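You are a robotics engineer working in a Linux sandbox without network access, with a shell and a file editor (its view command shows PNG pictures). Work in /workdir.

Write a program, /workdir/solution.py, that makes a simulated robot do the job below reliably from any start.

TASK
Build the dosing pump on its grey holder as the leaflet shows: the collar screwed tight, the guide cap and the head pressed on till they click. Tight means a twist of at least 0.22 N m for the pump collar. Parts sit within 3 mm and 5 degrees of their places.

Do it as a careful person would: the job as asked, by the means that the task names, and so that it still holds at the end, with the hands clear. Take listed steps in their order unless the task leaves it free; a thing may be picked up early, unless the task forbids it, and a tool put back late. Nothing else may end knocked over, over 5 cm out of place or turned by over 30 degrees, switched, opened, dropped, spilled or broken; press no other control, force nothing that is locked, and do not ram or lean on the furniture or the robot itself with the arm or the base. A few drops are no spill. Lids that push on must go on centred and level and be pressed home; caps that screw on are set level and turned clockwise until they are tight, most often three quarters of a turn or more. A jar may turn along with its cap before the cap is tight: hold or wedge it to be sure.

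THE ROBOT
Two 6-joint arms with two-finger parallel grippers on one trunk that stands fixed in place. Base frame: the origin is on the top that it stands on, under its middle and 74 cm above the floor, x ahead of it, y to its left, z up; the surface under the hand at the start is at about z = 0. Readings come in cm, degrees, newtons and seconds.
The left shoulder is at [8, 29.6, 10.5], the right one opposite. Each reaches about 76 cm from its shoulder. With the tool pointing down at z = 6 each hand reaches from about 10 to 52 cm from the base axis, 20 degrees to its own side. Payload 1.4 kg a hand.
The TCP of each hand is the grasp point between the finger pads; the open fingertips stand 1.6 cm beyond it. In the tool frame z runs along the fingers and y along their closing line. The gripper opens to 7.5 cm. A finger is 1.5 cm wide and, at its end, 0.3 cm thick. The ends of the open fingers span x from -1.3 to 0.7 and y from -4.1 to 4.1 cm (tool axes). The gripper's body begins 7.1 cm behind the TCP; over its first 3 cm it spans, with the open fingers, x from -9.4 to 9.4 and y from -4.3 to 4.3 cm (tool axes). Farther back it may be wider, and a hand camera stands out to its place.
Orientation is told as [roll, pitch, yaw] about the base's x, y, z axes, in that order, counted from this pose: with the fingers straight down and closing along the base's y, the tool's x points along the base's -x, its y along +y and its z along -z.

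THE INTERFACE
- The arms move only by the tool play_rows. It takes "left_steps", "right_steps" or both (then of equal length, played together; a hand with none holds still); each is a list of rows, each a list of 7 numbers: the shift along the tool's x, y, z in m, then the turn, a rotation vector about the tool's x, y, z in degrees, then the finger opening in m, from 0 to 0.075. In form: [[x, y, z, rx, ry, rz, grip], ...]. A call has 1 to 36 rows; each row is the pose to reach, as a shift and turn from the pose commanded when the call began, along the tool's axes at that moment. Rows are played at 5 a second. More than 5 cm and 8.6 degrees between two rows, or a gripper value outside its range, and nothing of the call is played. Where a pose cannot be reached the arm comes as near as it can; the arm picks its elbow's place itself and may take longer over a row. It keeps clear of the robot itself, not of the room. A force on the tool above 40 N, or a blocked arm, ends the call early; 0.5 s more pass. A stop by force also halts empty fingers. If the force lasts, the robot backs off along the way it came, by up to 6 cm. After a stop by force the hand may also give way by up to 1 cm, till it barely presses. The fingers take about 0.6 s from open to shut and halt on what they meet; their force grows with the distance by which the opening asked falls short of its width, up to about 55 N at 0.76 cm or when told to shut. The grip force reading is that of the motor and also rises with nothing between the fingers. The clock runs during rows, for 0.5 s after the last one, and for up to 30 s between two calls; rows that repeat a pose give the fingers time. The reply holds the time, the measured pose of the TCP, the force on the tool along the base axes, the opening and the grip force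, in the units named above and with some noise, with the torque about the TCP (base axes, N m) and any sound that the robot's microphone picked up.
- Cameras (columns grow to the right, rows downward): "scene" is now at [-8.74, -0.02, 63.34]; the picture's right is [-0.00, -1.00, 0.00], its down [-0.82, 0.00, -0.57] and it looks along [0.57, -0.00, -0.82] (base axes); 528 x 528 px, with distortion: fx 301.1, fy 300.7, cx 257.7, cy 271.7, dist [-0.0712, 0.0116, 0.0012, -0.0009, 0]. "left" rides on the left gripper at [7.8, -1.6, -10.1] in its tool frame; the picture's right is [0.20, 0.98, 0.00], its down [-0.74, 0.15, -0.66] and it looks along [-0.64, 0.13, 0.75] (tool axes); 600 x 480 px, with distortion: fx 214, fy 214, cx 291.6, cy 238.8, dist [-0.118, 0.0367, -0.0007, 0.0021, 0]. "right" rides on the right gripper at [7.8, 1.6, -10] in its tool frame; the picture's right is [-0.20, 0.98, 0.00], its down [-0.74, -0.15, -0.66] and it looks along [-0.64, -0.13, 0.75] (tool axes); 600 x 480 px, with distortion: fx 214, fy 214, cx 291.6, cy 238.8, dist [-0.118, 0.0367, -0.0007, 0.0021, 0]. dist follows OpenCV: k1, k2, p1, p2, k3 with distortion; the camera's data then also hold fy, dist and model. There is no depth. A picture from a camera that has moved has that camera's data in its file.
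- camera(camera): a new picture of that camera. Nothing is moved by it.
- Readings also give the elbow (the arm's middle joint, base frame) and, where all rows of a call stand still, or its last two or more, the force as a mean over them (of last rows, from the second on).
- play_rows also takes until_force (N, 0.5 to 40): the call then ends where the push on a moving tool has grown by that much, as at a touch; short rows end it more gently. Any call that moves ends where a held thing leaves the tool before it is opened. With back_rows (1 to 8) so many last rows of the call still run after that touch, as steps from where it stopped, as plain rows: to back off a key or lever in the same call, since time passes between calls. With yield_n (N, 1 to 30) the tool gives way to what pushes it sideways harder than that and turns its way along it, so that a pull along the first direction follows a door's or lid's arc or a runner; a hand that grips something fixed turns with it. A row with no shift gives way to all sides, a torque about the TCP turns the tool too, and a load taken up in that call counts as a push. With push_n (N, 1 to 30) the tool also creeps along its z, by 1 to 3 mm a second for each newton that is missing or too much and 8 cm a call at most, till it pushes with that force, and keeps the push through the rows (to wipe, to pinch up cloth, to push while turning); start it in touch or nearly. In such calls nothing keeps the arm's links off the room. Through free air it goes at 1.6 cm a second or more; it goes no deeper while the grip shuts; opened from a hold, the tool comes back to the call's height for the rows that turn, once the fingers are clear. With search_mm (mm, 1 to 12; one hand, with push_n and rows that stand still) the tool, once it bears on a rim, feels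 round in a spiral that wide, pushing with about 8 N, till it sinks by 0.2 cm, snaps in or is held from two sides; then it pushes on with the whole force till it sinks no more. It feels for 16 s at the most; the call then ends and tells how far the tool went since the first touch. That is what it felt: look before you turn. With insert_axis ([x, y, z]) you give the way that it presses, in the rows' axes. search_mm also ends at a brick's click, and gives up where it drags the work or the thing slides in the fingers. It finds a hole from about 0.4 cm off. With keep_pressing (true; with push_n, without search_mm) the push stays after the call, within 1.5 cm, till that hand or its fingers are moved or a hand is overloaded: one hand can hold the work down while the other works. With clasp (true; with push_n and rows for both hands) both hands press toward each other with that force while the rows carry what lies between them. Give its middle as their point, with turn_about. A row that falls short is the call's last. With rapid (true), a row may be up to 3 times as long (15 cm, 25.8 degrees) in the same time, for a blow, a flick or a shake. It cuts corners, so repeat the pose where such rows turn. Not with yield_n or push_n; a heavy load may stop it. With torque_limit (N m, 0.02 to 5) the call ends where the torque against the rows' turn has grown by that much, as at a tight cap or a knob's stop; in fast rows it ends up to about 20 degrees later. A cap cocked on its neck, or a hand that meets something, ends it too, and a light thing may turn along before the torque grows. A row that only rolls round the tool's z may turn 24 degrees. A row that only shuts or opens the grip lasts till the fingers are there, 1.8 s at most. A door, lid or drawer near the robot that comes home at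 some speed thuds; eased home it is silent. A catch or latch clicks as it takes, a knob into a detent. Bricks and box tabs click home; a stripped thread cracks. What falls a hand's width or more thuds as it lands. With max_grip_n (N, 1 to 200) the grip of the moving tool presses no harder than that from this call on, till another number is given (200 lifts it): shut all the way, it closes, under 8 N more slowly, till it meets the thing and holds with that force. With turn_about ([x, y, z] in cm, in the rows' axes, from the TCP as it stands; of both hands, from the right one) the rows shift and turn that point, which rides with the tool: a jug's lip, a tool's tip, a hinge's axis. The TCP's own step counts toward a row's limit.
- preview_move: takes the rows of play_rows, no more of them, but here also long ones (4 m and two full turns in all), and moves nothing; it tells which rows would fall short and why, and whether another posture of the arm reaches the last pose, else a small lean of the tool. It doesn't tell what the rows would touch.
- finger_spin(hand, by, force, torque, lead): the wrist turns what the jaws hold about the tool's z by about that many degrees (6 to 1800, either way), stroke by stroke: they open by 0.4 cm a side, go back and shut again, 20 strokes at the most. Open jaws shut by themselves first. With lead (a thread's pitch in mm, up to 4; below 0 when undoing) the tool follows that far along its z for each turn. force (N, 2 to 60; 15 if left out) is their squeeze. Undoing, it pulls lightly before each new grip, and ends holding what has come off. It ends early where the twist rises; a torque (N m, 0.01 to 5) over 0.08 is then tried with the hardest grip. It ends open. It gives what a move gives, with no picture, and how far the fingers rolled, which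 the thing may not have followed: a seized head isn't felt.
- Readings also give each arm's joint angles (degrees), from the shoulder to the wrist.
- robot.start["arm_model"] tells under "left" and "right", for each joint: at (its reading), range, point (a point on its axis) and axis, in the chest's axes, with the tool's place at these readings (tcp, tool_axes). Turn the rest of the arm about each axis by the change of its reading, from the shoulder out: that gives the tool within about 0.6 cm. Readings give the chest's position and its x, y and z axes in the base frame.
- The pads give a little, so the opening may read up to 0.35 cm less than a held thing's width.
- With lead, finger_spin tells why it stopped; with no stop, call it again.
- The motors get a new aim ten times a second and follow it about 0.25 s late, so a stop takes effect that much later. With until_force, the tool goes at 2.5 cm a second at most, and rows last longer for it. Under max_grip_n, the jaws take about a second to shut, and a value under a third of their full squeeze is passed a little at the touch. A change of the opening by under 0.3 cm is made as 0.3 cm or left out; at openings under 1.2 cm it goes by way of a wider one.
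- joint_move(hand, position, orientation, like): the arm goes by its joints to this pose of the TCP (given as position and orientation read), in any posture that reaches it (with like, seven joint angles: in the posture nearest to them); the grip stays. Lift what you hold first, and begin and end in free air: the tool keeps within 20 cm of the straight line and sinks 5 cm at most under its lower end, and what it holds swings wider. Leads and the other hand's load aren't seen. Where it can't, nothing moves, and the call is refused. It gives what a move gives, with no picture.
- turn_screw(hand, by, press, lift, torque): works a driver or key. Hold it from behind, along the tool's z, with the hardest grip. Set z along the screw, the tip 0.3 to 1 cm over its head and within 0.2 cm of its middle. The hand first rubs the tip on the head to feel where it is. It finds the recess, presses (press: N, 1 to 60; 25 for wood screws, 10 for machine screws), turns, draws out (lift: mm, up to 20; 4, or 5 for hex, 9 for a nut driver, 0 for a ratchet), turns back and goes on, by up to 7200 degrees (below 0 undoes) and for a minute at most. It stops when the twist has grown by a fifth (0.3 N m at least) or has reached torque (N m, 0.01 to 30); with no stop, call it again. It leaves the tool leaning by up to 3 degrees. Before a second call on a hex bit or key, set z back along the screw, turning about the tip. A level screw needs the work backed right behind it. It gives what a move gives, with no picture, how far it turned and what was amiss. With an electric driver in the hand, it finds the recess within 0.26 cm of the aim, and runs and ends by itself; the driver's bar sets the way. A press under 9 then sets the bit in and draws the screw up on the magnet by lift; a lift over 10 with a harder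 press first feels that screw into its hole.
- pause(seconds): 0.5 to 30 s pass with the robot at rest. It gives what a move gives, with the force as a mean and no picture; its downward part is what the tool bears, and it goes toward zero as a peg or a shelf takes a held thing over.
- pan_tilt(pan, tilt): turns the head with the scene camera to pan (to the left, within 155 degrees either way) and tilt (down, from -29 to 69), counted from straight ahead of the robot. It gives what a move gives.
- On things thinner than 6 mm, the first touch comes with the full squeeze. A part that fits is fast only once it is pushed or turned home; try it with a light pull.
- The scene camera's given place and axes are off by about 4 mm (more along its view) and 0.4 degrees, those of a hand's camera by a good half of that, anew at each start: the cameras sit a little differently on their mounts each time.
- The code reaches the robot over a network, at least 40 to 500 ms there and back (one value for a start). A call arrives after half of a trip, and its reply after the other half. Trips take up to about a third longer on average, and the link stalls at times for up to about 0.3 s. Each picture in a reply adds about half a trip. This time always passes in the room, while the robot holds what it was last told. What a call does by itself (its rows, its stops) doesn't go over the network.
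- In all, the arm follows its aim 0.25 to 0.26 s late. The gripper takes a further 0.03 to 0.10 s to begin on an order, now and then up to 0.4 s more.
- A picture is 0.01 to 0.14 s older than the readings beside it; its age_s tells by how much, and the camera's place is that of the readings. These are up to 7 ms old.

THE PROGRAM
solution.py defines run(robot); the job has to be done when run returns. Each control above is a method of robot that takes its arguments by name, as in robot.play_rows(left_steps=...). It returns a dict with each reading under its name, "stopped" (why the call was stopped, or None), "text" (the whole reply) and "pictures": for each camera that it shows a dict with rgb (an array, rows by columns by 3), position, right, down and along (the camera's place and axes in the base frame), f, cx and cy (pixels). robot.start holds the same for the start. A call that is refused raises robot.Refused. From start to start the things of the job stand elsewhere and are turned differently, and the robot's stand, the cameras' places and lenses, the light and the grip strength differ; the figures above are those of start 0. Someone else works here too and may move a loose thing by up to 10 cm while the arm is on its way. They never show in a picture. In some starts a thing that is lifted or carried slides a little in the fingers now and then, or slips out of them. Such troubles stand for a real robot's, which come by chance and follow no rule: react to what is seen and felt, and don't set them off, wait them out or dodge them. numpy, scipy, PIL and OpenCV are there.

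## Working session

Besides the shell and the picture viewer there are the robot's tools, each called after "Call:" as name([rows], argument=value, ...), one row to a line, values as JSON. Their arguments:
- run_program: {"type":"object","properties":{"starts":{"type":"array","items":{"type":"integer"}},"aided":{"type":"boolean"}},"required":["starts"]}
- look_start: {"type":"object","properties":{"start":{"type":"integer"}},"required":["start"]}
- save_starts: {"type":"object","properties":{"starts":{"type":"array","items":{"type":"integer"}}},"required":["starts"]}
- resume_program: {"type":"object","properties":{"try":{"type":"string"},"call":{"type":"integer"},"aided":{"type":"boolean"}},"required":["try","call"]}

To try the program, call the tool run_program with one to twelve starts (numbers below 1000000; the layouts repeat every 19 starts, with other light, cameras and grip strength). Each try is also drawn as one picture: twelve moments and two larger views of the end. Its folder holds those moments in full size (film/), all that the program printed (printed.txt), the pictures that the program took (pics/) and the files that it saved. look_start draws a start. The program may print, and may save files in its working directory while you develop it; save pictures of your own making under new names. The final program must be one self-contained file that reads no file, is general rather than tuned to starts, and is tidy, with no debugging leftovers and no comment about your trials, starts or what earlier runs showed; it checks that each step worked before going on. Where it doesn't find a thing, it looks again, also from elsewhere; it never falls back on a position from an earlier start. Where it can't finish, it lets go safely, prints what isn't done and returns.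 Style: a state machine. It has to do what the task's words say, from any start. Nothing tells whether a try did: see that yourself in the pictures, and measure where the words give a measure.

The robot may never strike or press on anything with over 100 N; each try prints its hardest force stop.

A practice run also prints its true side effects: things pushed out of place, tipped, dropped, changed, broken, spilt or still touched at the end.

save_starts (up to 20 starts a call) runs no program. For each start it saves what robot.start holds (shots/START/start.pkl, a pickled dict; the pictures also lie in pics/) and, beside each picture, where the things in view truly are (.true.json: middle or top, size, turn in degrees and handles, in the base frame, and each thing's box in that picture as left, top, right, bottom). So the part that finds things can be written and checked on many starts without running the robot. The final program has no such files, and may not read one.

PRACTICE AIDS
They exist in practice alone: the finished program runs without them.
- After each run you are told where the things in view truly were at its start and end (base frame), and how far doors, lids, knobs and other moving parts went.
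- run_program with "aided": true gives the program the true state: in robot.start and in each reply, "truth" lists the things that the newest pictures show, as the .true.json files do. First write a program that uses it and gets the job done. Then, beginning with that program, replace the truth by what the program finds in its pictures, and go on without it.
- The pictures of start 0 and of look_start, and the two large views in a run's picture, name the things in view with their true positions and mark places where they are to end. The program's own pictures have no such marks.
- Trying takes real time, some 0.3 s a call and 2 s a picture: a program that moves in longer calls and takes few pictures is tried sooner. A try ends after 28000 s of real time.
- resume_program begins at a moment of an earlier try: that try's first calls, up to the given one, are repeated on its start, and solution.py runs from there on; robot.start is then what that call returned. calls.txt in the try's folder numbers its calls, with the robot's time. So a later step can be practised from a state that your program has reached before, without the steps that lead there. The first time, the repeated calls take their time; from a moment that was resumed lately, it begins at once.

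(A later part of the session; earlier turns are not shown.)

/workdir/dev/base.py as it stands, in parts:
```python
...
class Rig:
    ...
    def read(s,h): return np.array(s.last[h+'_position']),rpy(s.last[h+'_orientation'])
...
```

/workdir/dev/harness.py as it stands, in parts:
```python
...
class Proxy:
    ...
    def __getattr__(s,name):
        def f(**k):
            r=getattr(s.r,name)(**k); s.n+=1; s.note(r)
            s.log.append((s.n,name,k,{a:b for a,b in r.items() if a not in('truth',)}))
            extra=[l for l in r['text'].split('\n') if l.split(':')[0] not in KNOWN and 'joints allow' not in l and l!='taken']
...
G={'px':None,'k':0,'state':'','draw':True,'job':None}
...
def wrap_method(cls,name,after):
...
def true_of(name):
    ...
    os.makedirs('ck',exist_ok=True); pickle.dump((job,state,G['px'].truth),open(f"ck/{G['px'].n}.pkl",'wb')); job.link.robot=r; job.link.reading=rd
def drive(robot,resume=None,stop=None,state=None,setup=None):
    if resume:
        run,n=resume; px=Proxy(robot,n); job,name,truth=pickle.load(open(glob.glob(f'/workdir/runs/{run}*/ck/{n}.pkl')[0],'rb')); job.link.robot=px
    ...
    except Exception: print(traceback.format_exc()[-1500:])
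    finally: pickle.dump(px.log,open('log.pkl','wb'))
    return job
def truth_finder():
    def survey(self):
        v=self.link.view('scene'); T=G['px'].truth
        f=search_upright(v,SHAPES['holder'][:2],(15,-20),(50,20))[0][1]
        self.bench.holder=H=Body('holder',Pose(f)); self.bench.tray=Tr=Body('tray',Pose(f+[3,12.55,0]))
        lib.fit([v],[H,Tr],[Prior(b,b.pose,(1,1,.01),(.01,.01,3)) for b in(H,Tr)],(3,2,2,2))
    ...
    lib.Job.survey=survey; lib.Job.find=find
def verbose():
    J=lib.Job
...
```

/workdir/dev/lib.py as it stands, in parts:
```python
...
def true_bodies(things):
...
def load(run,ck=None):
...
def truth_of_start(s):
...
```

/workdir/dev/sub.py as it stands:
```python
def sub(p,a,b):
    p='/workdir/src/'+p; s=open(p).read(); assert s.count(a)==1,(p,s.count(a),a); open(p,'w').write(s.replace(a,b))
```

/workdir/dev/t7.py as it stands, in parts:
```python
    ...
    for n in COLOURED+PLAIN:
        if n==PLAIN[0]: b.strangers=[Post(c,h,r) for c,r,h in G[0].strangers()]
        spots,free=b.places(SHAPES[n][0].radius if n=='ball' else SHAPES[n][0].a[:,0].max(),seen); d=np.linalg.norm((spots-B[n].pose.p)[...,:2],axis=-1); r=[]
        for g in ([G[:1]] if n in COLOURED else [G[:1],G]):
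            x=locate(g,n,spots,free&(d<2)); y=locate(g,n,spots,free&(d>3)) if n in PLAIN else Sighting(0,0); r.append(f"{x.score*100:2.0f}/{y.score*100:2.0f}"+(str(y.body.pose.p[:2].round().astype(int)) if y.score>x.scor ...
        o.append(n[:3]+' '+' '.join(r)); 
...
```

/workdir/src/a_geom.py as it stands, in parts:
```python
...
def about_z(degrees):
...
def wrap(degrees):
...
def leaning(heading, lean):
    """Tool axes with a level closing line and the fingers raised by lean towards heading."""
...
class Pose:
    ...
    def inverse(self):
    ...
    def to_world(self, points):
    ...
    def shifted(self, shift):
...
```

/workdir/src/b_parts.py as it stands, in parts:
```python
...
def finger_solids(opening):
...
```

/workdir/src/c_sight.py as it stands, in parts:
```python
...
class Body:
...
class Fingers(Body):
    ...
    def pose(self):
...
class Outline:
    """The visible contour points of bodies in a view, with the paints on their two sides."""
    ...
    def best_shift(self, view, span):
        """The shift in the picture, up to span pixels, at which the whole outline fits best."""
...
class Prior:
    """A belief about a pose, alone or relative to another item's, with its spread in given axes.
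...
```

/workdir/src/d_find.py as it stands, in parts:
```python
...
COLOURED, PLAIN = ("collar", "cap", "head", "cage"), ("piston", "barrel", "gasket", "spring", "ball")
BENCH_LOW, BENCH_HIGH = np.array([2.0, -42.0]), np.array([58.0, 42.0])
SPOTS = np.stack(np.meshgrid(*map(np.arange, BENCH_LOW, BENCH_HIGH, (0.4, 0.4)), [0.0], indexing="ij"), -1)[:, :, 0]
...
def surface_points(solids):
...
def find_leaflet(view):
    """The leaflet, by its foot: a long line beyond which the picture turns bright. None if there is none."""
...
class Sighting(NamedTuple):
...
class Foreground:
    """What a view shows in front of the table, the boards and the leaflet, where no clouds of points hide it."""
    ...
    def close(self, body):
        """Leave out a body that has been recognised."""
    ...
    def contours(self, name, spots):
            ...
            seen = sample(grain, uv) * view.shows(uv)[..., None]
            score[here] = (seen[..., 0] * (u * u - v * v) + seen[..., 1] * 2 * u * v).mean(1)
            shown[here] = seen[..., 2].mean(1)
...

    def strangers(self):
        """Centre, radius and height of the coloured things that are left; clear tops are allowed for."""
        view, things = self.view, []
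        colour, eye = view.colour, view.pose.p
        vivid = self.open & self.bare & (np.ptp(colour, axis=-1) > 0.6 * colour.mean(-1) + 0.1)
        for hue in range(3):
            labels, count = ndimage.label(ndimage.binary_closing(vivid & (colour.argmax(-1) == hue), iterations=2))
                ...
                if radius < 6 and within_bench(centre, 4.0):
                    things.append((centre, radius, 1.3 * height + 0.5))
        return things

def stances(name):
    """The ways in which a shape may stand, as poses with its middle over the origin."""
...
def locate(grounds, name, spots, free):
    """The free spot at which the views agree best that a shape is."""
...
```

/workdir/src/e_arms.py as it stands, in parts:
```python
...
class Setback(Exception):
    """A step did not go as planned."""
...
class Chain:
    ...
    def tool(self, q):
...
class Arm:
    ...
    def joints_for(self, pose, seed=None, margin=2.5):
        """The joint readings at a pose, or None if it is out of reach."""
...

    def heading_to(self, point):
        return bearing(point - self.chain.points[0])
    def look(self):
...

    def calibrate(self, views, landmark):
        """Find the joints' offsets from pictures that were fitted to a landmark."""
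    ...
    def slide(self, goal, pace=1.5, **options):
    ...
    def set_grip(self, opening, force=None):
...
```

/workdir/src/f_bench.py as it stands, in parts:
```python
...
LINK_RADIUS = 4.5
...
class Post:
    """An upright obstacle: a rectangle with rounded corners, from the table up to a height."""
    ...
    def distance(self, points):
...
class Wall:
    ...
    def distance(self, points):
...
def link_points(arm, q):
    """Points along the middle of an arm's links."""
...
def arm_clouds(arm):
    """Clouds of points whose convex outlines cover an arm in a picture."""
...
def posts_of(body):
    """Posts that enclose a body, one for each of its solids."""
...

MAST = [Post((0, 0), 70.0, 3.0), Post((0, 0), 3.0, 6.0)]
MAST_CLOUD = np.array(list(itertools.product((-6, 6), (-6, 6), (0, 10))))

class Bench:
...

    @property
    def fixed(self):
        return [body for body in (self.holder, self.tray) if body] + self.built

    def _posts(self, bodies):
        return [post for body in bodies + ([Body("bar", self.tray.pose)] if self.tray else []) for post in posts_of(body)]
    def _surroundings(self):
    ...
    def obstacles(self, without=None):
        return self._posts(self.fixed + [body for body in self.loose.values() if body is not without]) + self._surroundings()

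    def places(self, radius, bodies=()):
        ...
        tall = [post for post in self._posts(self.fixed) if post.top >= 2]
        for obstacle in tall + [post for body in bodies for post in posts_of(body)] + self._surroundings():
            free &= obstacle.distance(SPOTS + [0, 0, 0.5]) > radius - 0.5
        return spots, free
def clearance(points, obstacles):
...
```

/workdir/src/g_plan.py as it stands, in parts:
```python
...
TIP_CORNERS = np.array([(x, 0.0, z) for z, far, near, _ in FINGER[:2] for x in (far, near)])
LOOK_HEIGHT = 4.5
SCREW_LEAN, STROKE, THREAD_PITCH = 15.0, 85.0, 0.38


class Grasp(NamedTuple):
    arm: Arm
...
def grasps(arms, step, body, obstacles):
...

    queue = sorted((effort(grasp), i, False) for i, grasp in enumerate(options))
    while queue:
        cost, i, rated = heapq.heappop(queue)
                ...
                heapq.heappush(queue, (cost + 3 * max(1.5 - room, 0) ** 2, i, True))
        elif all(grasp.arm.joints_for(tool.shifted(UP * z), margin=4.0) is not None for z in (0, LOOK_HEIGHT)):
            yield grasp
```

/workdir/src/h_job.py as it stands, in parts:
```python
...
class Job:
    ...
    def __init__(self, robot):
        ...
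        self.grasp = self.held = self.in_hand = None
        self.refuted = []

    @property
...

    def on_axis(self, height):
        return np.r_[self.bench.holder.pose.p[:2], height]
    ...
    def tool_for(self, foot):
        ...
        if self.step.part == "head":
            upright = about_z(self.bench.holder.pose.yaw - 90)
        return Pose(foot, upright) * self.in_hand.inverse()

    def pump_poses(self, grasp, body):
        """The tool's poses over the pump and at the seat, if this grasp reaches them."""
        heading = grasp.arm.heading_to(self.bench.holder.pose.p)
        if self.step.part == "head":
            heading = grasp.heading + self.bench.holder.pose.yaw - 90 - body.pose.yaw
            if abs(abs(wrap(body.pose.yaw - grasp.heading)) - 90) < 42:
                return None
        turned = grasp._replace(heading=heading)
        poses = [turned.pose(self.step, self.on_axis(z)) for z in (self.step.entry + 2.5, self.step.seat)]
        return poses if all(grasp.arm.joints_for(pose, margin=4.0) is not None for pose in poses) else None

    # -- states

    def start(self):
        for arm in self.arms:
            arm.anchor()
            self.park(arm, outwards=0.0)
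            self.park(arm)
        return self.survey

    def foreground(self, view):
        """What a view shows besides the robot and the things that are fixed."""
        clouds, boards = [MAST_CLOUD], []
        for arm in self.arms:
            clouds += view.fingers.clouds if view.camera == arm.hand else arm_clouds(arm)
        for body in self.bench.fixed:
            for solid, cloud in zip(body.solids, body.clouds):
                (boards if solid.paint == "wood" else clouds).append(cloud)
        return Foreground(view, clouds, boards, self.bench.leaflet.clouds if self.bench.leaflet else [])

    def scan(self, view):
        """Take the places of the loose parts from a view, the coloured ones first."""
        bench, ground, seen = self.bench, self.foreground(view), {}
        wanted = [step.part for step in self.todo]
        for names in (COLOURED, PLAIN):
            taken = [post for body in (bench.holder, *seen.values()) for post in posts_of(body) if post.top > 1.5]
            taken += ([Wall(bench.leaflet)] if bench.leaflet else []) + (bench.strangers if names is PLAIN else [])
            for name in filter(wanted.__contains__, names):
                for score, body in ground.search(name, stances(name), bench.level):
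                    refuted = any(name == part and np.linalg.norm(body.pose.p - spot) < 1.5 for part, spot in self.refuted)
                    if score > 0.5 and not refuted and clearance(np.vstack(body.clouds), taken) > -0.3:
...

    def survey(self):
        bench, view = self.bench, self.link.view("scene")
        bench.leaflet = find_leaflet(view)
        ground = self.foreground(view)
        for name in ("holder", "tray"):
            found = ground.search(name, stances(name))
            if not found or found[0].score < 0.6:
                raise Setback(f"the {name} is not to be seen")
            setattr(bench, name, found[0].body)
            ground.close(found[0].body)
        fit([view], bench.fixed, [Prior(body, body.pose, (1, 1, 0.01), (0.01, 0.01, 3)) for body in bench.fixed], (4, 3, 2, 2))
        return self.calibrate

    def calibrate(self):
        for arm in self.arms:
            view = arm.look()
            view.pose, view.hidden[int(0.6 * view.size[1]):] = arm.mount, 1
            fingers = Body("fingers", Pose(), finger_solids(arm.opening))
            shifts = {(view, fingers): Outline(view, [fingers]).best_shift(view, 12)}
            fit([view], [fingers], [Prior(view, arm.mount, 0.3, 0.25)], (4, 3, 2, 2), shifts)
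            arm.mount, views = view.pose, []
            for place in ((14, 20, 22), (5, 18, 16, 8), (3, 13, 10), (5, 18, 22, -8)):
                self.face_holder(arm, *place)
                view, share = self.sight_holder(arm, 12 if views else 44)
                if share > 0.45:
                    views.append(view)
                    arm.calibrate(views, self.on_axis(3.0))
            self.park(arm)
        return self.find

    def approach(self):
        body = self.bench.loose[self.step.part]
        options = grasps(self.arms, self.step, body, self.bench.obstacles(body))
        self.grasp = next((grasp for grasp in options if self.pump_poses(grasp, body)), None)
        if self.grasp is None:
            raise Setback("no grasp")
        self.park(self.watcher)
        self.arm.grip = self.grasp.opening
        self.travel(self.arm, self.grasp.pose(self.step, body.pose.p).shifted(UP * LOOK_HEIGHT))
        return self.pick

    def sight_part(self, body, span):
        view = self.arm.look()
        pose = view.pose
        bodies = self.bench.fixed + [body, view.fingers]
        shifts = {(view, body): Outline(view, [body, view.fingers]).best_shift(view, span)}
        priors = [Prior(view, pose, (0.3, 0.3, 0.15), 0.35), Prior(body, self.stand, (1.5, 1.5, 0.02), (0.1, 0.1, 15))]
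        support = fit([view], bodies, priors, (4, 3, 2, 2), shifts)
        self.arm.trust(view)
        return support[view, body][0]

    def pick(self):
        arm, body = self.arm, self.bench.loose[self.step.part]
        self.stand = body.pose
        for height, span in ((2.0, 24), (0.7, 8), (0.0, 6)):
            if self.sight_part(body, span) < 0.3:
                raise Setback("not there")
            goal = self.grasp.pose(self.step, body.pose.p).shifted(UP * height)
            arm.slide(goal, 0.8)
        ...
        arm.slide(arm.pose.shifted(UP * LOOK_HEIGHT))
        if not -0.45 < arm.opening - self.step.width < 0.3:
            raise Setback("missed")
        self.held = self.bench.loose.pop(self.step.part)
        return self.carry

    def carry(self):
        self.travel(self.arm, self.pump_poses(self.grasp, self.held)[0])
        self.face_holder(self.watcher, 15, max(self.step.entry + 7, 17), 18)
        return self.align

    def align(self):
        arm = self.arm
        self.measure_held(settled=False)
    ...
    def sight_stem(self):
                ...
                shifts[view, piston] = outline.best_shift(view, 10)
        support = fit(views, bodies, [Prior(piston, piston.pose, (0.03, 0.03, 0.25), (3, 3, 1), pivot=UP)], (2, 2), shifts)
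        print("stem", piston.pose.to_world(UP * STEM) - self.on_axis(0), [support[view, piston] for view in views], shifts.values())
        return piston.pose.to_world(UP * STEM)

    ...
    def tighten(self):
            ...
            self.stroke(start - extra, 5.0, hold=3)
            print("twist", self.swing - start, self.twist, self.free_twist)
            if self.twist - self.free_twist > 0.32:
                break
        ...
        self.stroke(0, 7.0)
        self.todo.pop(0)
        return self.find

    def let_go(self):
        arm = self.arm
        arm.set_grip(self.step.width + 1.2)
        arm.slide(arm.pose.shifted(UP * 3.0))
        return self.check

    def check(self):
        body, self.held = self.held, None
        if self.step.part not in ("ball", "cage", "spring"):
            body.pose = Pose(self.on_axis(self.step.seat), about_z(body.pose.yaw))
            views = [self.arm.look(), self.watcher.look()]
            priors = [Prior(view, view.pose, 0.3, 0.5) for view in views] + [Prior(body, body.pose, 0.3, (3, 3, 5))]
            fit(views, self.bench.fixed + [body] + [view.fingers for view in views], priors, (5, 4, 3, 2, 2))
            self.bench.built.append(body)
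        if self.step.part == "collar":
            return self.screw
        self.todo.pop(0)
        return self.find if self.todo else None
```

```bash
cd /workdir/dev && python - <<'E'
from sub import sub
sub('d_find.py','''    def strangers(self):
        """Centre, radius and height of the coloured things that are left; clear tops are allowed for."""
        view, things = self.view, []
        colour, eye = view.colour, view.pose.p
        vivid = self.open & self.bare & (np.ptp(colour, axis=-1) > 0.6 * colour.mean(-1) + 0.1)
''','''    def close_strangers(self):
        """Leave out the coloured things that are left, and tell their centres, radii and heights."""
        view, things = self.view, []
        colour, eye = view.colour, view.pose.p
        vivid = self.open & self.bare & (np.ptp(colour, axis=-1) > 0.6 * colour.mean(-1) + 0.1)
        self.open &= ~ndimage.binary_dilation(vivid, iterations=4)
''')
sub('d_find.py','''things.append((centre, radius, 1.3 * height + 0.5))''','''things.append((centre, radius + 0.6, 1.3 * height + 1.0))''')
E
sed -i 's/b.strangers=\[Post(c,h,r) for c,r,h in G\[0\].strangers()\]/b.strangers=[Post(c,h,r) for c,r,h in [g.close_strangers() for g in G][0]]/; s/\[G\[:1\]\] if n in COLOURED else/[G[:1]] if n not in("barrel","spring","ball") else/; s/ and len(g)>1 else/ else/' t7.py
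export OMP_NUM_THREADS=1 OPENBLAS_NUM_THREADS=1; (python t7.py 0 1 3 6 7 10 & python t7.py 13 14 15 16 17 18; wait) | sed 's/col.*pis/pis/'
```

```text
13 pis 85/36 bar 41/57[33 11] 42/33[54 41] gas 86/52 spr 82/45 68/55 bal 64/46 53/47[52  6] 26s
 0 pis 89/52 bar 59/54[33 11] 54/30 gas 89/57 spr 75/74[33  7] 66/60[ 13 -38] bal 85/60 58/56[35 41] 27s
14 pis 85/51 bar 58/54[33 11] 58/31 gas 87/56 spr 84/61 72/58 bal 80/45 75/46 23s
 1 pis 83/41 bar 73/48 56/24 gas 79/64 spr 73/48 67/53 bal  0/51[ 58 -32] 60/58[43 15] 24s
 3 pis 80/52 bar 49/49[29  7] 47/30 gas 86/76 spr 73/72[56 40] 59/60[ 13 -41] bal 64/55[56 39] 66/46 20s
15 pis 84/56 bar 43/54[34 11] 52/25 gas 86/48 spr 80/66 72/55 bal 76/52 72/51 21s
16 pis 87/52 bar 51/49[33  7] 54/25 gas 87/47 spr 82/51 72/59 bal 83/52 71/46 21s
 6 pis 85/43 bar 55/56[34  6] 57/27 gas 88/47 spr 75/53 64/58[ 12 -42] bal 84/47 71/48 21s
17 pis 76/63 bar 68/45 64/29 gas 85/52 spr 79/54 59/49[ 13 -39] bal 77/48 67/50 20s
 7 pis 84/63 bar 68/43 58/28 gas 86/75 spr 76/72[57 39] 68/56 bal 85/75[ 54 -30] 74/46 21s
18 pis 86/62 bar 60/51[33 12] 50/26 gas 81/58 spr 77/56 63/62[ 13 -38] bal 89/56 74/53 21s
10 pis 86/48 bar 36/47[34 12] 40/25 gas 87/50 spr 76/52 75/60 bal 83/54 77/47 20s
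```

```bash
cd /workdir/dev && python - <<'E'
from sub import sub
s=open('/workdir/src/h_job.py').read()
a=s.index('    def foreground(self, view):'); b=s.index('    def calibrate(self):')
s=s[:a]+'''    def survey(self):
        bench, view = self.bench, self.link.view("scene")
        bench.holder = bench.tray = None
        bench.leaflet = find_leaflet(view)
        ground, bodies = self.foreground(view), []
        for name in ("holder", "tray"):
            score, body = locate([ground], name, SPOTS, True)
            if score < 0.6:
                raise Setback(f"the {name} is not to be seen")
            ground.close(body)
            bodies.append(body)
        fit([view], bodies, [Prior(body, body.pose, (1, 1, 0.01), (0.01, 0.01, 3)) for body in bodies], (4, 3, 2, 2))
        bench.holder, bench.tray = bodies
        self.scan([self.foreground(view)])
        return self.calibrate

'''+s[b:]
a=s.index('    def calibrate(self):'); b=s.index('    def sight_part(')
s=s[:a]+'''    def calibrate(self):
        grounds = [self.foreground(self.link.view("scene"))]
        for arm in self.arms:
            arm.find_mount()
            views = []
            for place in ((14, 20, 22), (5, 18, 16, 8), (3, 13, 10), (5, 18, 22, -8)):
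                self.face_holder(arm, *place)
                view, share = self.sight_holder(arm, 12 if views else 44)
                if share > 0.45:
                    views.append(view)
                    grounds.append(self.foreground(view))
                    arm.calibrate(views, self.on_axis(3.0))
            self.park(arm)
            if len(views) < 3:
                raise Setback(f"the {arm.hand} camera does not find the holder")
        self.scan(grounds)
        self.calibrated = True
        return self.find

    def find(self):
        for arm in self.arms:
            self.park(arm)
        self.scan([self.foreground(self.link.view("scene"))])
        return self.approach if self.step.part in self.bench.loose else self.look_around

    def look_around(self):
        grounds = [self.foreground(self.link.view("scene"))]
        for arm in self.arms:
            shoulder = arm.chain.points[0] * [1, 1, 0]
            for inwards, reach, lean in LOOKOUTS:
                heading = -inwards * np.sign(shoulder[1])
                self.travel(arm, Pose(shoulder + about_z(heading) @ [reach, 0, 19], leaning(heading, lean)))
                view, share = self.sight_holder(arm, 12)
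                if share < 0.45:
                    view.pose = arm.pose * arm.mount
                grounds.append(self.foreground(view))
            self.park(arm)
        self.scan(grounds)
        if self.step.part not in self.bench.loose:
            self.refuted.clear()
            raise Setback("it is nowhere to be seen")
        return self.approach

    def approach(self):
        body = self.bench.loose[self.step.part]
        self.grasp, self.landing = self.direct_grasp(body), None
        if self.grasp is None:
            self.grasp, self.landing = self.relay(body)
        self.park(self.watcher)
        self.arm.grip = self.grasp.opening
        self.travel(self.arm, self.grasp.pose(self.step, body.pose.p).shifted(UP * LOOK_HEIGHT))
        return self.pick

'''+s[b:]
a=s.index('    def pump_poses('); b=s.index('    # -- states')
s=s[:a]+'''    def pump_poses(self, grasp, body):
        """The tool's poses over the pump and at the seat, if this grasp reaches them."""
        heading = grasp.arm.heading_to(self.bench.holder.pose.p)
        if self.step.part == "head":
            heading = grasp.heading + self.bench.holder.pose.yaw + SPOUT_YAW - body.pose.yaw
        turned = grasp._replace(heading=heading)
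        poses = [turned.pose(self.step, self.on_axis(z)) for z in (self.step.entry + 2.5, self.step.seat)]
        return poses if all(grasp.arm.joints_for(pose, margin=4.0) is not None for pose in poses) else None

    def direct_grasp(self, body):
        """The best grasp with which a part goes straight onto the pump, if there is one."""
        options = grasps(self.arms, self.step, body, self.bench.obstacles(body.name))
        return next((grasp for grasp in options if self.pump_poses(grasp, body)), None)

    def relay(self, body):
        """A grasp, and a pose in which to put the part down where a direct grasp takes it."""
        obstacles = self.bench.obstacles(body.name)
        spots, free = self.bench.places(9.0, [other for other in self.bench.loose.values() if other is not body])
        spots = spots[free & (spots[..., 2] == 0)]
        for grasp in itertools.islice(grasps(self.arms, self.step, body, obstacles), 0, 40, 8):
            arm = grasp.arm
            handy = arm.chain.points[0] * [1, 0.65, 0] + [24, 0, 0]
            spot = spots[np.linalg.norm(spots - handy, axis=1).argmin()]
            for swing in (60, -60, 30, -30, 0):
                turned = grasp._replace(heading=arm.heading_to(spot) + swing)
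                landed = Body(body.name, Pose(spot, about_z(body.pose.yaw + turned.heading - grasp.heading)))
                if arm.reaches(turned.pose(self.step, spot), LOOK_HEIGHT) and self.direct_grasp(landed):
                    return grasp, landed.pose
        raise Setback("no grasp reaches it")

    def foreground(self, view):
        """What a view shows besides the robot and the things that are fixed."""
        clouds, boards = [MAST_CLOUD], []
        for arm in self.arms:
            clouds += view.fingers.clouds if view.camera == arm.hand else arm_clouds(arm)
        for body in self.bench.fixed:
            for solid, cloud in zip(body.solids, body.clouds):
                (boards if solid.paint == "wood" else clouds).append(cloud)
        return Foreground(view, clouds, boards, self.bench.leaflet.clouds if self.bench.leaflet else [])

    def scan(self, grounds):
        """Place the loose parts by the scene's view, which comes first, and by all views where that leaves doubt."""
        bench, seen = self.bench, []

        def search(name):
            spots, free = bench.places(radius_of(name), seen)
            for part, spot in self.refuted:
                free &= (part != name) | (np.linalg.norm((spots - spot)[..., :2], axis=-1) > 1.5)
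            sighting = Sighting(0.0, None) if name == "barrel" else locate(grounds[:1], name, spots, free)
            return locate(grounds, name, spots, free) if sighting.score < SURE and len(grounds) > 1 else sighting

        bench.strangers = []
        for names in (COLOURED, PLAIN):
            sightings = {step.part: search(step.part) for step in self.todo if step.part in names}
            while sightings:
                score, body = sightings.pop(max(sightings, key=lambda name: sightings[name].score))
                if score < (LIKELY if len(grounds) > 1 else SURE):
                    break
                bench.loose[body.name], body.score = body, score
                seen.append(body)
                for ground in grounds:
                    ground.close(body)
                for name, (_, rival) in sightings.items():
                    if rival and np.linalg.norm(rival.pose.p - body.pose.p) < 7:
                        sightings[name] = search(name)
            if names is COLOURED:
                strangers = [ground.close_strangers() for ground in grounds][0]
                bench.strangers = [Post(centre, top, radius) for centre, radius, top in strangers]

    # -- the machine

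    def run(self):
        state = self.start
        while state:
            state = self.advance(state)

    def advance(self, state):
        try:
            return state()
        except Setback as setback:
            print(f"{state.__name__} ({self.step.part if self.todo else 'end'}): {setback}")
            self.setbacks += 1
            return self.recover if self.setbacks <= PATIENCE else None

'''+s[b:]
open('/workdir/src/h_job.py','w').write(s)
sub('h_job.py','''        self.refuted = []
''','''        self.landing, self.refuted, self.setbacks, self.calibrated = None, [], 0, False
        self.free_twist, self.strokes = 0.1, 0
''')
sub('h_job.py','''self.bench.holder.pose.yaw - 90)''','''self.bench.holder.pose.yaw + SPOUT_YAW)''')
sub('h_job.py','''            if self.sight_part(body, span) < 0.3:
                raise Setback("not there")
''','''            if self.sight_part(body, span) < 0.3 or np.linalg.norm(body.pose.p - self.stand.p) > 2.5:
                self.refuted.append((body.name, self.stand.p))
                del self.bench.loose[body.name]
                raise Setback("it is not where it was seen")
''')
sub('h_job.py','''        if not -0.45 < arm.opening - self.step.width < 0.3:
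            raise Setback("missed")
        self.held = self.bench.loose.pop(self.step.part)
        return self.carry
''','''        del self.bench.loose[body.name]
        if not self.gripping:
            raise Setback("the fingers have not got it")
        self.held = body
        return self.put_down if self.landing else self.carry

    def put_down(self):
        arm = self.arm
        goal = self.landing * self.in_hand.inverse()
        self.travel(arm, goal.shifted(UP * LOOK_HEIGHT))
        arm.slide(goal.shifted(-0.15 * UP), 0.5)
        arm.set_grip(self.step.width + 1.5)
        arm.slide(arm.pose.shifted(UP * LOOK_HEIGHT))
        self.held = None
        return self.find
''')
sub('h_job.py','''    def on_axis(self, height):''','''    @property
    def gripping(self):
        return self.arm.grip == 0 and -0.45 < self.arm.opening - self.step.width < 0.3

    def on_axis(self, height):''')
sub('h_job.py','''        self.face_holder(self.watcher, 15, max(self.step.entry + 7, 17), 18)
        return self.align
''','''        self.face_holder(self.watcher, 15, max(self.step.entry + 7, 17), 18)
        if not self.gripping:
            raise Setback("it has slipped out")
        return self.align
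''')
sub('h_job.py','''        print("stem", piston.pose.to_world(UP * STEM) - self.on_axis(0), [support[view, piston] for view in views], shifts.values())
''','')
sub('h_job.py','''        support = fit(views, bodies, [Prior(piston''','''        fit(views, bodies, [Prior(piston''')
sub('h_job.py','''            print("twist", self.swing - start, self.twist, self.free_twist)
''','')
sub('h_job.py','''        self.park(self.watcher)
        arm.set_grip(7.2)
''','''        self.strokes += 1
        if self.strokes > 9:
            self.setbacks = PATIENCE
            raise Setback("it does not get tight")
        self.park(self.watcher)
        arm.set_grip(7.2)
''')
sub('h_job.py','''        self.todo.pop(0)
        return self.find if self.todo else None
''','''        self.todo.pop(0)
        return self.find if self.todo else self.finish

    def finish(self):
        for arm in self.arms:
            self.park(arm)

    def recover(self):
        if not self.calibrated:
            return self.start
        if self.held and self.gripping:
            self.arm.slide(self.arm.pose.shifted(UP * 3.0))
            return self.carry
        self.held = None
        if self.grasp:
            self.arm.set_grip(max(self.grasp.opening, self.arm.opening))
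            if self.arm.pose.p[2] < 7:
                self.arm.slide(self.arm.pose.shifted(UP * 3.0))
        return self.find


def run(robot):
    Job(robot).run()
''')
sub('e_arms.py','''    def calibrate(self, views, landmark):''','''    def find_mount(self):
        """Find how the camera sits on the hand, from the fingers in its picture."""
        view = self.look()
        view.pose, view.hidden[int(0.6 * view.size[1]):] = self.mount, 1
        fingers = Body("fingers", Pose(), finger_solids(self.opening))
        shifts = {(view, fingers): Outline(view, [fingers]).best_shift(view, 12)}
        fit([view], [fingers], [Prior(view, self.mount, 0.3, 0.25)], (4, 3, 2, 2), shifts)
        self.mount = view.pose

    def calibrate(self, views, landmark):''')
sub('e_arms.py','''    def heading_to(self, point):''','''    def reaches(self, pose, rise):
        """Whether the tool gets to a pose, and to some way above it, with room to spare."""
        return all(self.joints_for(pose.shifted(UP * z), margin=4.0) is not None for z in (0, rise))

    def heading_to(self, point):''')
sub('g_plan.py','''        elif all(grasp.arm.joints_for(tool.shifted(UP * z), margin=4.0) is not None for z in (0, LOOK_HEIGHT)):
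            yield grasp''','''        elif grasp.arm.reaches(tool, LOOK_HEIGHT):
            if clearance(link_points(grasp.arm, grasp.arm.joints_for(tool)), obstacles) > LINK_RADIUS:
                yield grasp''')
sub('g_plan.py','''    queue = sorted((effort(grasp), i, False) for i, grasp in enumerate(options))
''','''    if step.part == "head":
        options = [grasp for grasp in options if abs(abs(wrap(body.pose.yaw - grasp.heading)) - 90) > 42 and effort(grasp) < -1]
    queue = sorted((effort(grasp), i, False) for i, grasp in enumerate(options))
''')
sub('g_plan.py','''LOOK_HEIGHT = 4.5
''','''LOOK_HEIGHT = 4.5
LOOKOUTS = ((65, 18, 18), (30, 18, 18), (20, 29, 24), (-5, 20, 18))  # inwards of straight ahead, reach, lean
SPOUT_YAW = -90.0
PATIENCE = 6
''')
sub('d_find.py','''BENCH_LOW, BENCH_HIGH =''','''SURE, LIKELY = 0.72, 0.48
BENCH_LOW, BENCH_HIGH =''')
sub('d_find.py','''def stances(name):''','''def radius_of(name):
    return np.linalg.norm(surface_points(SHAPES[name][:1])[:, :2], axis=1).max()


def stances(name):''')
sub('d_find.py','''            score[here] = (seen[..., 0]''','''            score[here] = 1.35 * (seen[..., 0]''')
sub('f_bench.py','''if body is not without]''','''if body.name != without]''')
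sub('f_bench.py','''MAST = [Post((0, 0), 70.0, 3.0), Post((0, 0), 3.0, 6.0)]''','''MAST = [Post((0, 0), 70.0, 3.0), Post((0, 0), 3.0, 6.0)]
PLATES = [Post((6, y), 0.5, 0.0, (7.5, 12.0)) for y in (-30, 30)]''')
sub('f_bench.py','''for post in posts_of(body)] + self._surroundings():
            free &= obstacle.distance(SPOTS + [0, 0, 0.5])''','''for post in posts_of(body)] + self._surroundings() + PLATES:
            free &= obstacle.distance(SPOTS + 0.2 * UP)''')
E
cat > t16.py <<'E'
from lib import *
import time
log,job=load('022_start0/'); job.todo=STEPS[-1:]; job.bench.strangers=[]; job.bench.loose={}
job.bench.built=[Body('piston',Pose(job.on_axis(7.8))),Body('collar',Pose(job.on_axis(6.9)))]
for s in range(19):
    b=true_bodies(truth_of_start(s).values())['head']; job.bench.loose={'head':b}; t=time.time()
    g=job.direct_grasp(b); o=''
    if g is None:
        try: g,l=job.relay(b); g2=job.direct_grasp(Body('head',l)); o=f'relay {l.p} yaw {l.yaw:.0f} -> {g2.arm.hand} {g2.heading-g2.arm.heading_to(l.p):.0f} {g2.lean}'
        except Setback as e: o=str(e)
    print(s,b.pose.p,round(b.pose.yaw),g and (g.arm.hand,round(g.heading-g.arm.heading_to(b.pose.p)),g.lean,g.opening),o,f'{time.time()-t:.1f}s')
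for a in job.arms:
    sh=a.chain.points[0]*[1,1,0]
    print([a.joints_for(Pose(sh+about_z(-i*np.sign(sh[1]))@[r,0,19],leaning(-i*np.sign(sh[1]),l))) for i,r,l in LOOKOUTS],a.chain.range.tolist())
E
python t16.py
```

```text
0 [ 45.3  -13.93   0.  ] 69 ('right', 0, 22, 6.16) relay [ 30.  -19.6   0. ] yaw 130 -> right -90 22 1.1s
1 [ 34.54 -16.55   0.  ] 70 ('right', 0, 22, 6.16) relay [ 30.  -19.6   0. ] yaw 128 -> right -90 22 2.0s
2 [ 26.27 -20.77   0.  ] 135 ('right', -90, 22, 6.16)  0.3s
3 [ 40.68 -23.5    0.  ] 173 ('right', -30, 22, 6.16)  0.1s
4 [ 35.62 -14.92   0.  ] 24 ('right', 0, 22, 6.16) relay [ 30.  -19.6   0. ] yaw -40 -> right 75 22 3.1s
5 [ 45.35 -31.87   0.  ] 120 ('right', -15, 22, 6.16) relay [ 30.  -19.6   0. ] yaw -139 -> right 0 22 0.3s
6 [ 15.24 -13.21   0.  ] -84 ('right', 0, 22, 6.16)  0.0s
7 [ 41.86 -11.83   0.  ] 170 ('right', -45, 27, 6.16)  0.3s
8 [ 36.31 -32.44   0.  ] -6 ('right', 0, 22, 6.16) relay [ 30.  -19.6   0. ] yaw -38 -> right 75 22 3.0s
9 [36.88 -8.98  0.  ] 66 ('right', 0, 22, 6.16) relay [ 30.  -19.6   0. ] yaw 115 -> right -105 22 2.0s
10 [ 46.08 -22.97   0.  ] 162 ('right', -45, 22, 6.16)  0.2s
11 [ 45.75 -28.58   0.  ] 82 ('right', 45, 22, 6.16) relay [ 30.  -19.6   0. ] yaw 118 -> right -105 22 1.0s
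12 [ 31.3 -16.6   0. ] -90 ('right', 15, 22, 6.16)  0.0s
13 [ 25.25 -15.87   0.  ] -35 ('right', 75, 22, 6.16)  0.2s
14 [18.7  0.1  0. ] 90 ('left', 0, 22, 6.16) relay [30. 24.  0.] yaw -157 -> left -105 22 4.8s
15 [ 33.55 -12.28   0.  ] 82 ('right', 15, 22, 6.16) relay [ 30.  -19.6   0. ] yaw 118 -> right -105 22 2.0s
16 [ 10.82 -10.02   0.  ] 148 ('right', 30, 22, 6.16) relay [ 30.  -19.6   0. ] yaw 125 -> right -90 22 1.2s
17 [ 28.34 -17.52   0.  ] 112 ('right', 45, 22, 6.16) relay [ 30.  -19.6   0. ] yaw 121 -> right -105 22 1.4s
18 [ 43.67 -22.62   0.  ] 126 ('right', -75, 22, 6.16)  0.2s
[array([ 60.1 , -22.62, 106.05,  81.16,  87.46,  -3.25]), array([ 26.79, -21.2 , 105.24,  80.52,  87.98,  -1.64]), array([18.21, -3.46, 93.02, 68.99, 88.27, -0.23]), array([ -5.61, -16.46, 102.26,  78.74,  88.78,   0.84])] [[-148.0, 173.0], [-88.0, 118.0], [2.0, 175.0], [-88.0, 88.0], [2.0, 178.0], [-118.0, 118.0]]
[array([ 63.18, -23.57, 107.35,  78.22,  88.91,  -4.91]), array([ 29.21, -23.4 , 107.26,  78.14,  89.23,  -3.93]), array([19.37, -6.01, 95.77, 66.24, 89.3 , -3.78]), array([ -4.9 , -19.51, 104.94,  76.58,  89.5 ,  -3.08])] [[-148.0, 173.0], [-88.0, 118.0], [2.0, 175.0], [-88.0, 88.0], [2.0, 178.0], [-118.0, 118.0]]
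```

```bash
cd /workdir/dev && python - <<'E'
from sub import sub
s=open('/workdir/src/h_job.py').read()
a=s.index('        for grasp in itertools.islice('); b=s.index('    def foreground(self')
s=s[:a]+'''        for grasp in itertools.islice(grasps(self.arms, self.step, body, obstacles), 0, 40, 8):
            arm, plans = grasp.arm, []
            spot = spots[np.linalg.norm(spots - arm.chain.points[0] * [1, 0.65, 0] - [24, 0, 0], axis=1).argmin()]
            for swing in range(-90, 91, 30):
                turned = grasp._replace(heading=arm.heading_to(spot) + swing)
                landed = Body(body.name, Pose(spot, about_z(body.pose.yaw + turned.heading - grasp.heading)))
                second = arm.reaches(turned.pose(self.step, spot), LOOK_HEIGHT) and self.direct_grasp(landed)
                if second:
                    plans.append((abs(second.heading - second.arm.heading_to(spot)) + 0.7 * abs(swing), landed.pose))
            if plans:
                return grasp, min(plans, key=lambda plan: plan[0])[1]
        raise Setback("no grasp reaches it")

'''+s[b:]
open('/workdir/src/h_job.py','w').write(s)
# harness: quiet log to file
s=open('harness.py').read()
s=s.replace("def drive(robot,resume=None,stop=None,state=None,setup=None):\n","def drive(robot,resume=None,stop=None,state=None,setup=None,quiet=False):\n    out=sys.stdout\n    if quiet: sys.stdout=open('out.txt','w',buffering=1)\n")
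s=s.replace("    finally: pickle.dump(px.log,open('log.pkl','wb'))\n","""    finally:
        pickle.dump(px.log,open('log.pkl','wb')); sys.stdout=out
        if quiet:
            L=open('out.txt').read().split('\\n'); print(*[l[:150] for l in L if l and (l[0] not in ' =' or 'File' in l)][:14],'END',G['state'],sep='\\n')
""")
a=s.index('def truth_finder'); b=s.index('def verbose')
s=s[:a]+s[b:]
s+='''    wrap_method(J,'scan',lambda s,r,g:print('  scan',len(g),' '.join(f"{n[:4]}({b.pose.p[0]:.0f},{b.pose.p[1]:.0f}){getattr(b,'score',0)*100:.0f}" for n,b in s.bench.loose.items())))
    wrap_method(J,'check',lambda s,r:s.bench.built and print('  built',s.bench.built[-1].name,s.bench.built[-1].pose.p-s.on_axis(0),f'tilt {s.bench.built[-1].pose.tilt:.1f} yaw {s.bench.built[-1].pose.yaw:.1f}',true_of(s.bench.built[-1].name)))
    wrap_method(J,'stroke',lambda s,r,*a,**k:s.arm.grip==0 and print('   stroke',f'{s.swing:.1f} twist {s.twist:.2f} free {s.free_twist:.2f}',s.bench.built[-1].pose.p-s.on_axis(0),true_of('collar')))
    wrap_method(J,'sight_stem',lambda s,r:print('  stem',r-s.on_axis(0),true_of('piston')))
    wrap_method(lib.Arm,'follow',lambda s,r,*a,**k:k.get('load') is not None and print('   load',k['load'][2],(s.pose*G['job'].in_hand).p-G['job'].on_axis(0),round((s.pose*G['job'].in_hand).tilt,1),r[s.hand+'_force']))
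'''
s=s.replace("s.log.append((s.n,name,k,{a:b for a,b in r.items() if a not in('truth',)}))","s.log.append((s.n,name,k,dict(r)))")
open('harness.py','w').write(s)
E
python t16.py | grep relay; du -sh ../runs; df -h /workdir | tail -1
cat > /workdir/solution.py <<'E'
import sys
sys.path.insert(0,'/workdir/dev')
from harness import *
def run(robot):
    verbose(); drive(robot,quiet=True)
E
cat > /workdir/dev/build.py <<'E'
import glob
open('/workdir/solution.py','w').write(''.join(open(f).read() for f in sorted(glob.glob('/workdir/src/*.py'))))
E
cp /workdir/solution.py /workdir/dev/stub.py
```

```text
0 [ 45.3  -13.93   0.  ] 69 ('right', 0, 22, 6.16) relay [ 30.  -19.6   0. ] yaw 160 -> right -60 22 8.7s
1 [ 34.54 -16.55   0.  ] 70 ('right', 0, 22, 6.16) relay [ 30.  -19.6   0. ] yaw 158 -> right -60 22 11.9s
4 [ 35.62 -14.92   0.  ] 24 ('right', 0, 22, 6.16) relay [ 30.  -19.6   0. ] yaw -70 -> right 45 22 11.2s
5 [ 45.35 -31.87   0.  ] 120 ('right', -15, 22, 6.16) relay [ 30.  -19.6   0. ] yaw -139 -> right 0 22 3.0s
8 [ 36.31 -32.44   0.  ] -6 ('right', 0, 22, 6.16) relay [ 30.  -19.6   0. ] yaw -68 -> right 45 22 7.2s
9 [36.88 -8.98  0.  ] 66 ('right', 0, 22, 6.16) relay [ 30.  -19.6   0. ] yaw -35 -> right 75 22 7.6s
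11 [ 45.75 -28.58   0.  ] 82 ('right', 45, 22, 6.16) relay [ 30.  -19.6   0. ] yaw 148 -> right -75 22 7.3s
14 [18.7  0.1  0. ] 90 ('left', 0, 22, 6.16) relay [30. 24.  0.] yaw -127 -> left -75 22 8.9s
15 [ 33.55 -12.28   0.  ] 82 ('right', 15, 22, 6.16) relay [ 30.  -19.6   0. ] yaw 148 -> right -75 22 6.7s
16 [ 10.82 -10.02   0.  ] 148 ('right', 30, 22, 6.16) relay [ 30.  -19.6   0. ] yaw 155 -> right -60 22 6.5s
17 [ 28.34 -17.52   0.  ] 112 ('right', 45, 22, 6.16) relay [ 30.  -19.6   0. ] yaw 151 -> right -75 22 6.4s
828M	../runs
/dev/vda        252G  2.4G   79G   3% /
```

Call:
run_program(starts=[0,1,13], aided=true)

```text
start 0: the program ran to its end; ended at 857 s after 429 calls; force stops 0; side effects: none; picture: runs/023_start0/film.png
truly, at the start (base frame, cm): gasket middle [38.6, 12.5, 1.9], turned -97.0 degrees; pump barrel middle [32.3, 24.0, 4.2], turned 87.0 degrees; valve ball middle [33.7, 7.1, 0.8], turned 131.0 degrees; ball cage middle [40.0, 6.3, 0.9], turned 180.0 degrees; pump spring middle [46.0, 2.5, 1.5], turned 0.0 degrees; piston middle [38.9, -17.6, 3.8], turned -49.0 degrees; pump collar middle [31.6, -24.0, 1.1], turned 85.0 degrees; guide cap middle [23.2, -10.1, 1.0], turned -100.0 degrees; pump head middle [46.2, -11.6, 1.5], turned 69.0 degrees; blue dish soap bottle middle [41.0, 35.0, 6.9], turned -83.0 degrees; green screw cap middle [30.5, 36.0, 1.8], turned -90.0 degrees; blue nozzle middle [27.5, 42.0, 0.9], turned -90.0 degrees; yellow nozzle middle [28.5, 48.0, 0.9], turned -90.0 degrees; leaflet middle [62.8, 1.1, 13.3], turned -91.0 degrees; green dust cover middle [27.5, 55.0, 1.3], turned -90.0 degrees; leaflet middle [61.9, 59.0, 13.3], turned -90.0 degrees
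truly, at the end (base frame, cm): piston middle [33.0, 0.0, 11.6], turned -24.0 degrees; pump collar middle [33.0, 0.0, 7.9], turned 112.0 degrees; guide cap middle [32.9, 0.0, 10.3], turned -101.0 degrees; pump head middle [33.0, -2.5, 15.4], turned -89.0 degrees; green screw cap middle [30.5, 36.0, 1.8], turned -90.0 degrees; blue nozzle middle [27.5, 42.0, 0.9], turned -90.0 degrees; blue dish soap bottle middle [41.0, 35.0, 6.9], turned -83.0 degrees; yellow nozzle middle [28.5, 48.0, 0.9], turned -90.0 degrees
END
finish_

start 1: the program ran to its end; ended at 736 s after 474 calls; force stops 0; side effects: none; picture: runs/023_start1/film.png
truly, at the start (base frame, cm): gasket middle [39.6, 12.5, 1.9], turned -92.0 degrees; pump barrel middle [18.1, 0.9, 4.2], turned -112.0 degrees; valve ball middle [41.6, 0.0, 0.8], turned 138.0 degrees; ball cage middle [27.9, 19.2, 0.9], turned -38.0 degrees; pump spring middle [39.7, -27.2, 1.5], turned -90.0 degrees; piston middle [35.3, 21.1, 3.8], turned 69.0 degrees; pump collar middle [18.4, -7.7, 1.1], turned -86.0 degrees; guide cap middle [17.3, -16.0, 1.0], turned 149.0 degrees; pump head middle [35.4, -14.2, 1.5], turned 70.0 degrees; blue dish soap bottle middle [41.0, 35.0, 6.9], turned -83.0 degrees; green screw cap middle [30.5, 36.0, 1.8], turned -90.0 degrees; blue nozzle middle [27.5, 42.0, 0.9], turned -90.0 degrees; leaflet middle [61.2, -12.0, 13.3], turned -91.0 degrees; yellow nozzle middle [28.5, 48.0, 0.9], turned -90.0 degrees; green dust cover middle [27.5, 55.0, 1.3], turned -90.0 degrees; leaflet middle [61.9, 59.0, 13.3], turned -90.0 degrees
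truly, at the end (base frame, cm): pump barrel middle [32.9, 0.0, 6.0], turned -85.0 degrees; piston middle [33.0, 0.0, 11.6], turned 33.0 degrees; pump collar middle [33.0, 0.0, 7.9], turned -105.0 degrees; guide cap middle [17.3, -16.0, 1.0], turned 149.0 degrees; pump head middle [35.4, -14.2, 1.5], turned 70.0 degrees; green screw cap middle [30.5, 36.0, 1.8], turned -90.0 degrees; blue nozzle middle [27.5, 42.0, 0.9], turned -90.0 degrees; blue dish soap bottle middle [41.0, 35.0, 6.9], turned -83.0 degrees; yellow nozzle middle [28.5, 48.0, 0.9], turned -90.0 degrees; green dust cover middle [27.5, 55.0, 1.3], turned -90.0 degrees; leaflet middle [61.2, -12.0, 13.3], turned -91.0 degrees
pick (cap): the fingers have not got it
pick (cap): the fingers have not got it
pick (cap): the fingers have not got it
pick (cap): the fingers have not got it
pick (cap): the fingers have not got it
pick (cap): the fingers have not got it
pick (cap): the fingers have not got it
END
pick_cap

start 13: the program ran to its end; ended at 768 s after 431 calls; force stops 0; side effects: none; picture: runs/023_start13/film.png
truly, at the start (base frame, cm): gasket middle [37.9, 12.2, 1.9], turned -93.0 degrees; pump barrel middle [46.2, 2.4, 4.2], turned 59.0 degrees; valve ball middle [32.2, 19.6, 0.8], turned 72.0 degrees; ball cage middle [32.0, 21.9, 0.9], turned -100.0 degrees; pump spring middle [23.0, -3.6, 1.5], turned 20.0 degrees; piston middle [39.6, -26.2, 3.8], turned -4.0 degrees; pump collar middle [43.6, -11.4, 1.1], turned 6.0 degrees; guide cap middle [32.1, -27.6, 1.0], turned 7.0 degrees; pump head middle [27.3, -17.3, 1.5], turned -35.0 degrees; blue dish soap bottle middle [41.0, 35.0, 6.9], turned -83.0 degrees; green screw cap middle [30.5, 36.0,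 1.8], turned -90.0 degrees; blue nozzle middle [27.5, 42.0, 0.9], turned -90.0 degrees; yellow nozzle middle [28.5, 48.0, 0.9], turned -90.0 degrees; leaflet middle [61.9, -4.0, 13.3], turned -90.0 degrees; green dust cover middle [27.5, 55.0, 1.3], turned -90.0 degrees; leaflet middle [61.9, 59.0, 13.3], turned -90.0 degrees
truly, at the end (base frame, cm): piston middle [33.1, 0.0, 11.6], turned 35.0 degrees; pump collar middle [33.0, 0.0, 7.9], turned 20.0 degrees; guide cap middle [33.0, 0.0, 10.3], turned 49.0 degrees; pump head middle [33.2, -2.5, 15.4], turned -88.0 degrees; green screw cap middle [30.5, 36.0, 1.8], turned -90.0 degrees; blue nozzle middle [27.5, 42.0, 0.9], turned -90.0 degrees; blue dish soap bottle middle [41.0, 35.0, 6.9], turned -83.0 degrees; yellow nozzle middle [28.5, 48.0, 0.9], turned -90.0 degrees
END
finish_
```

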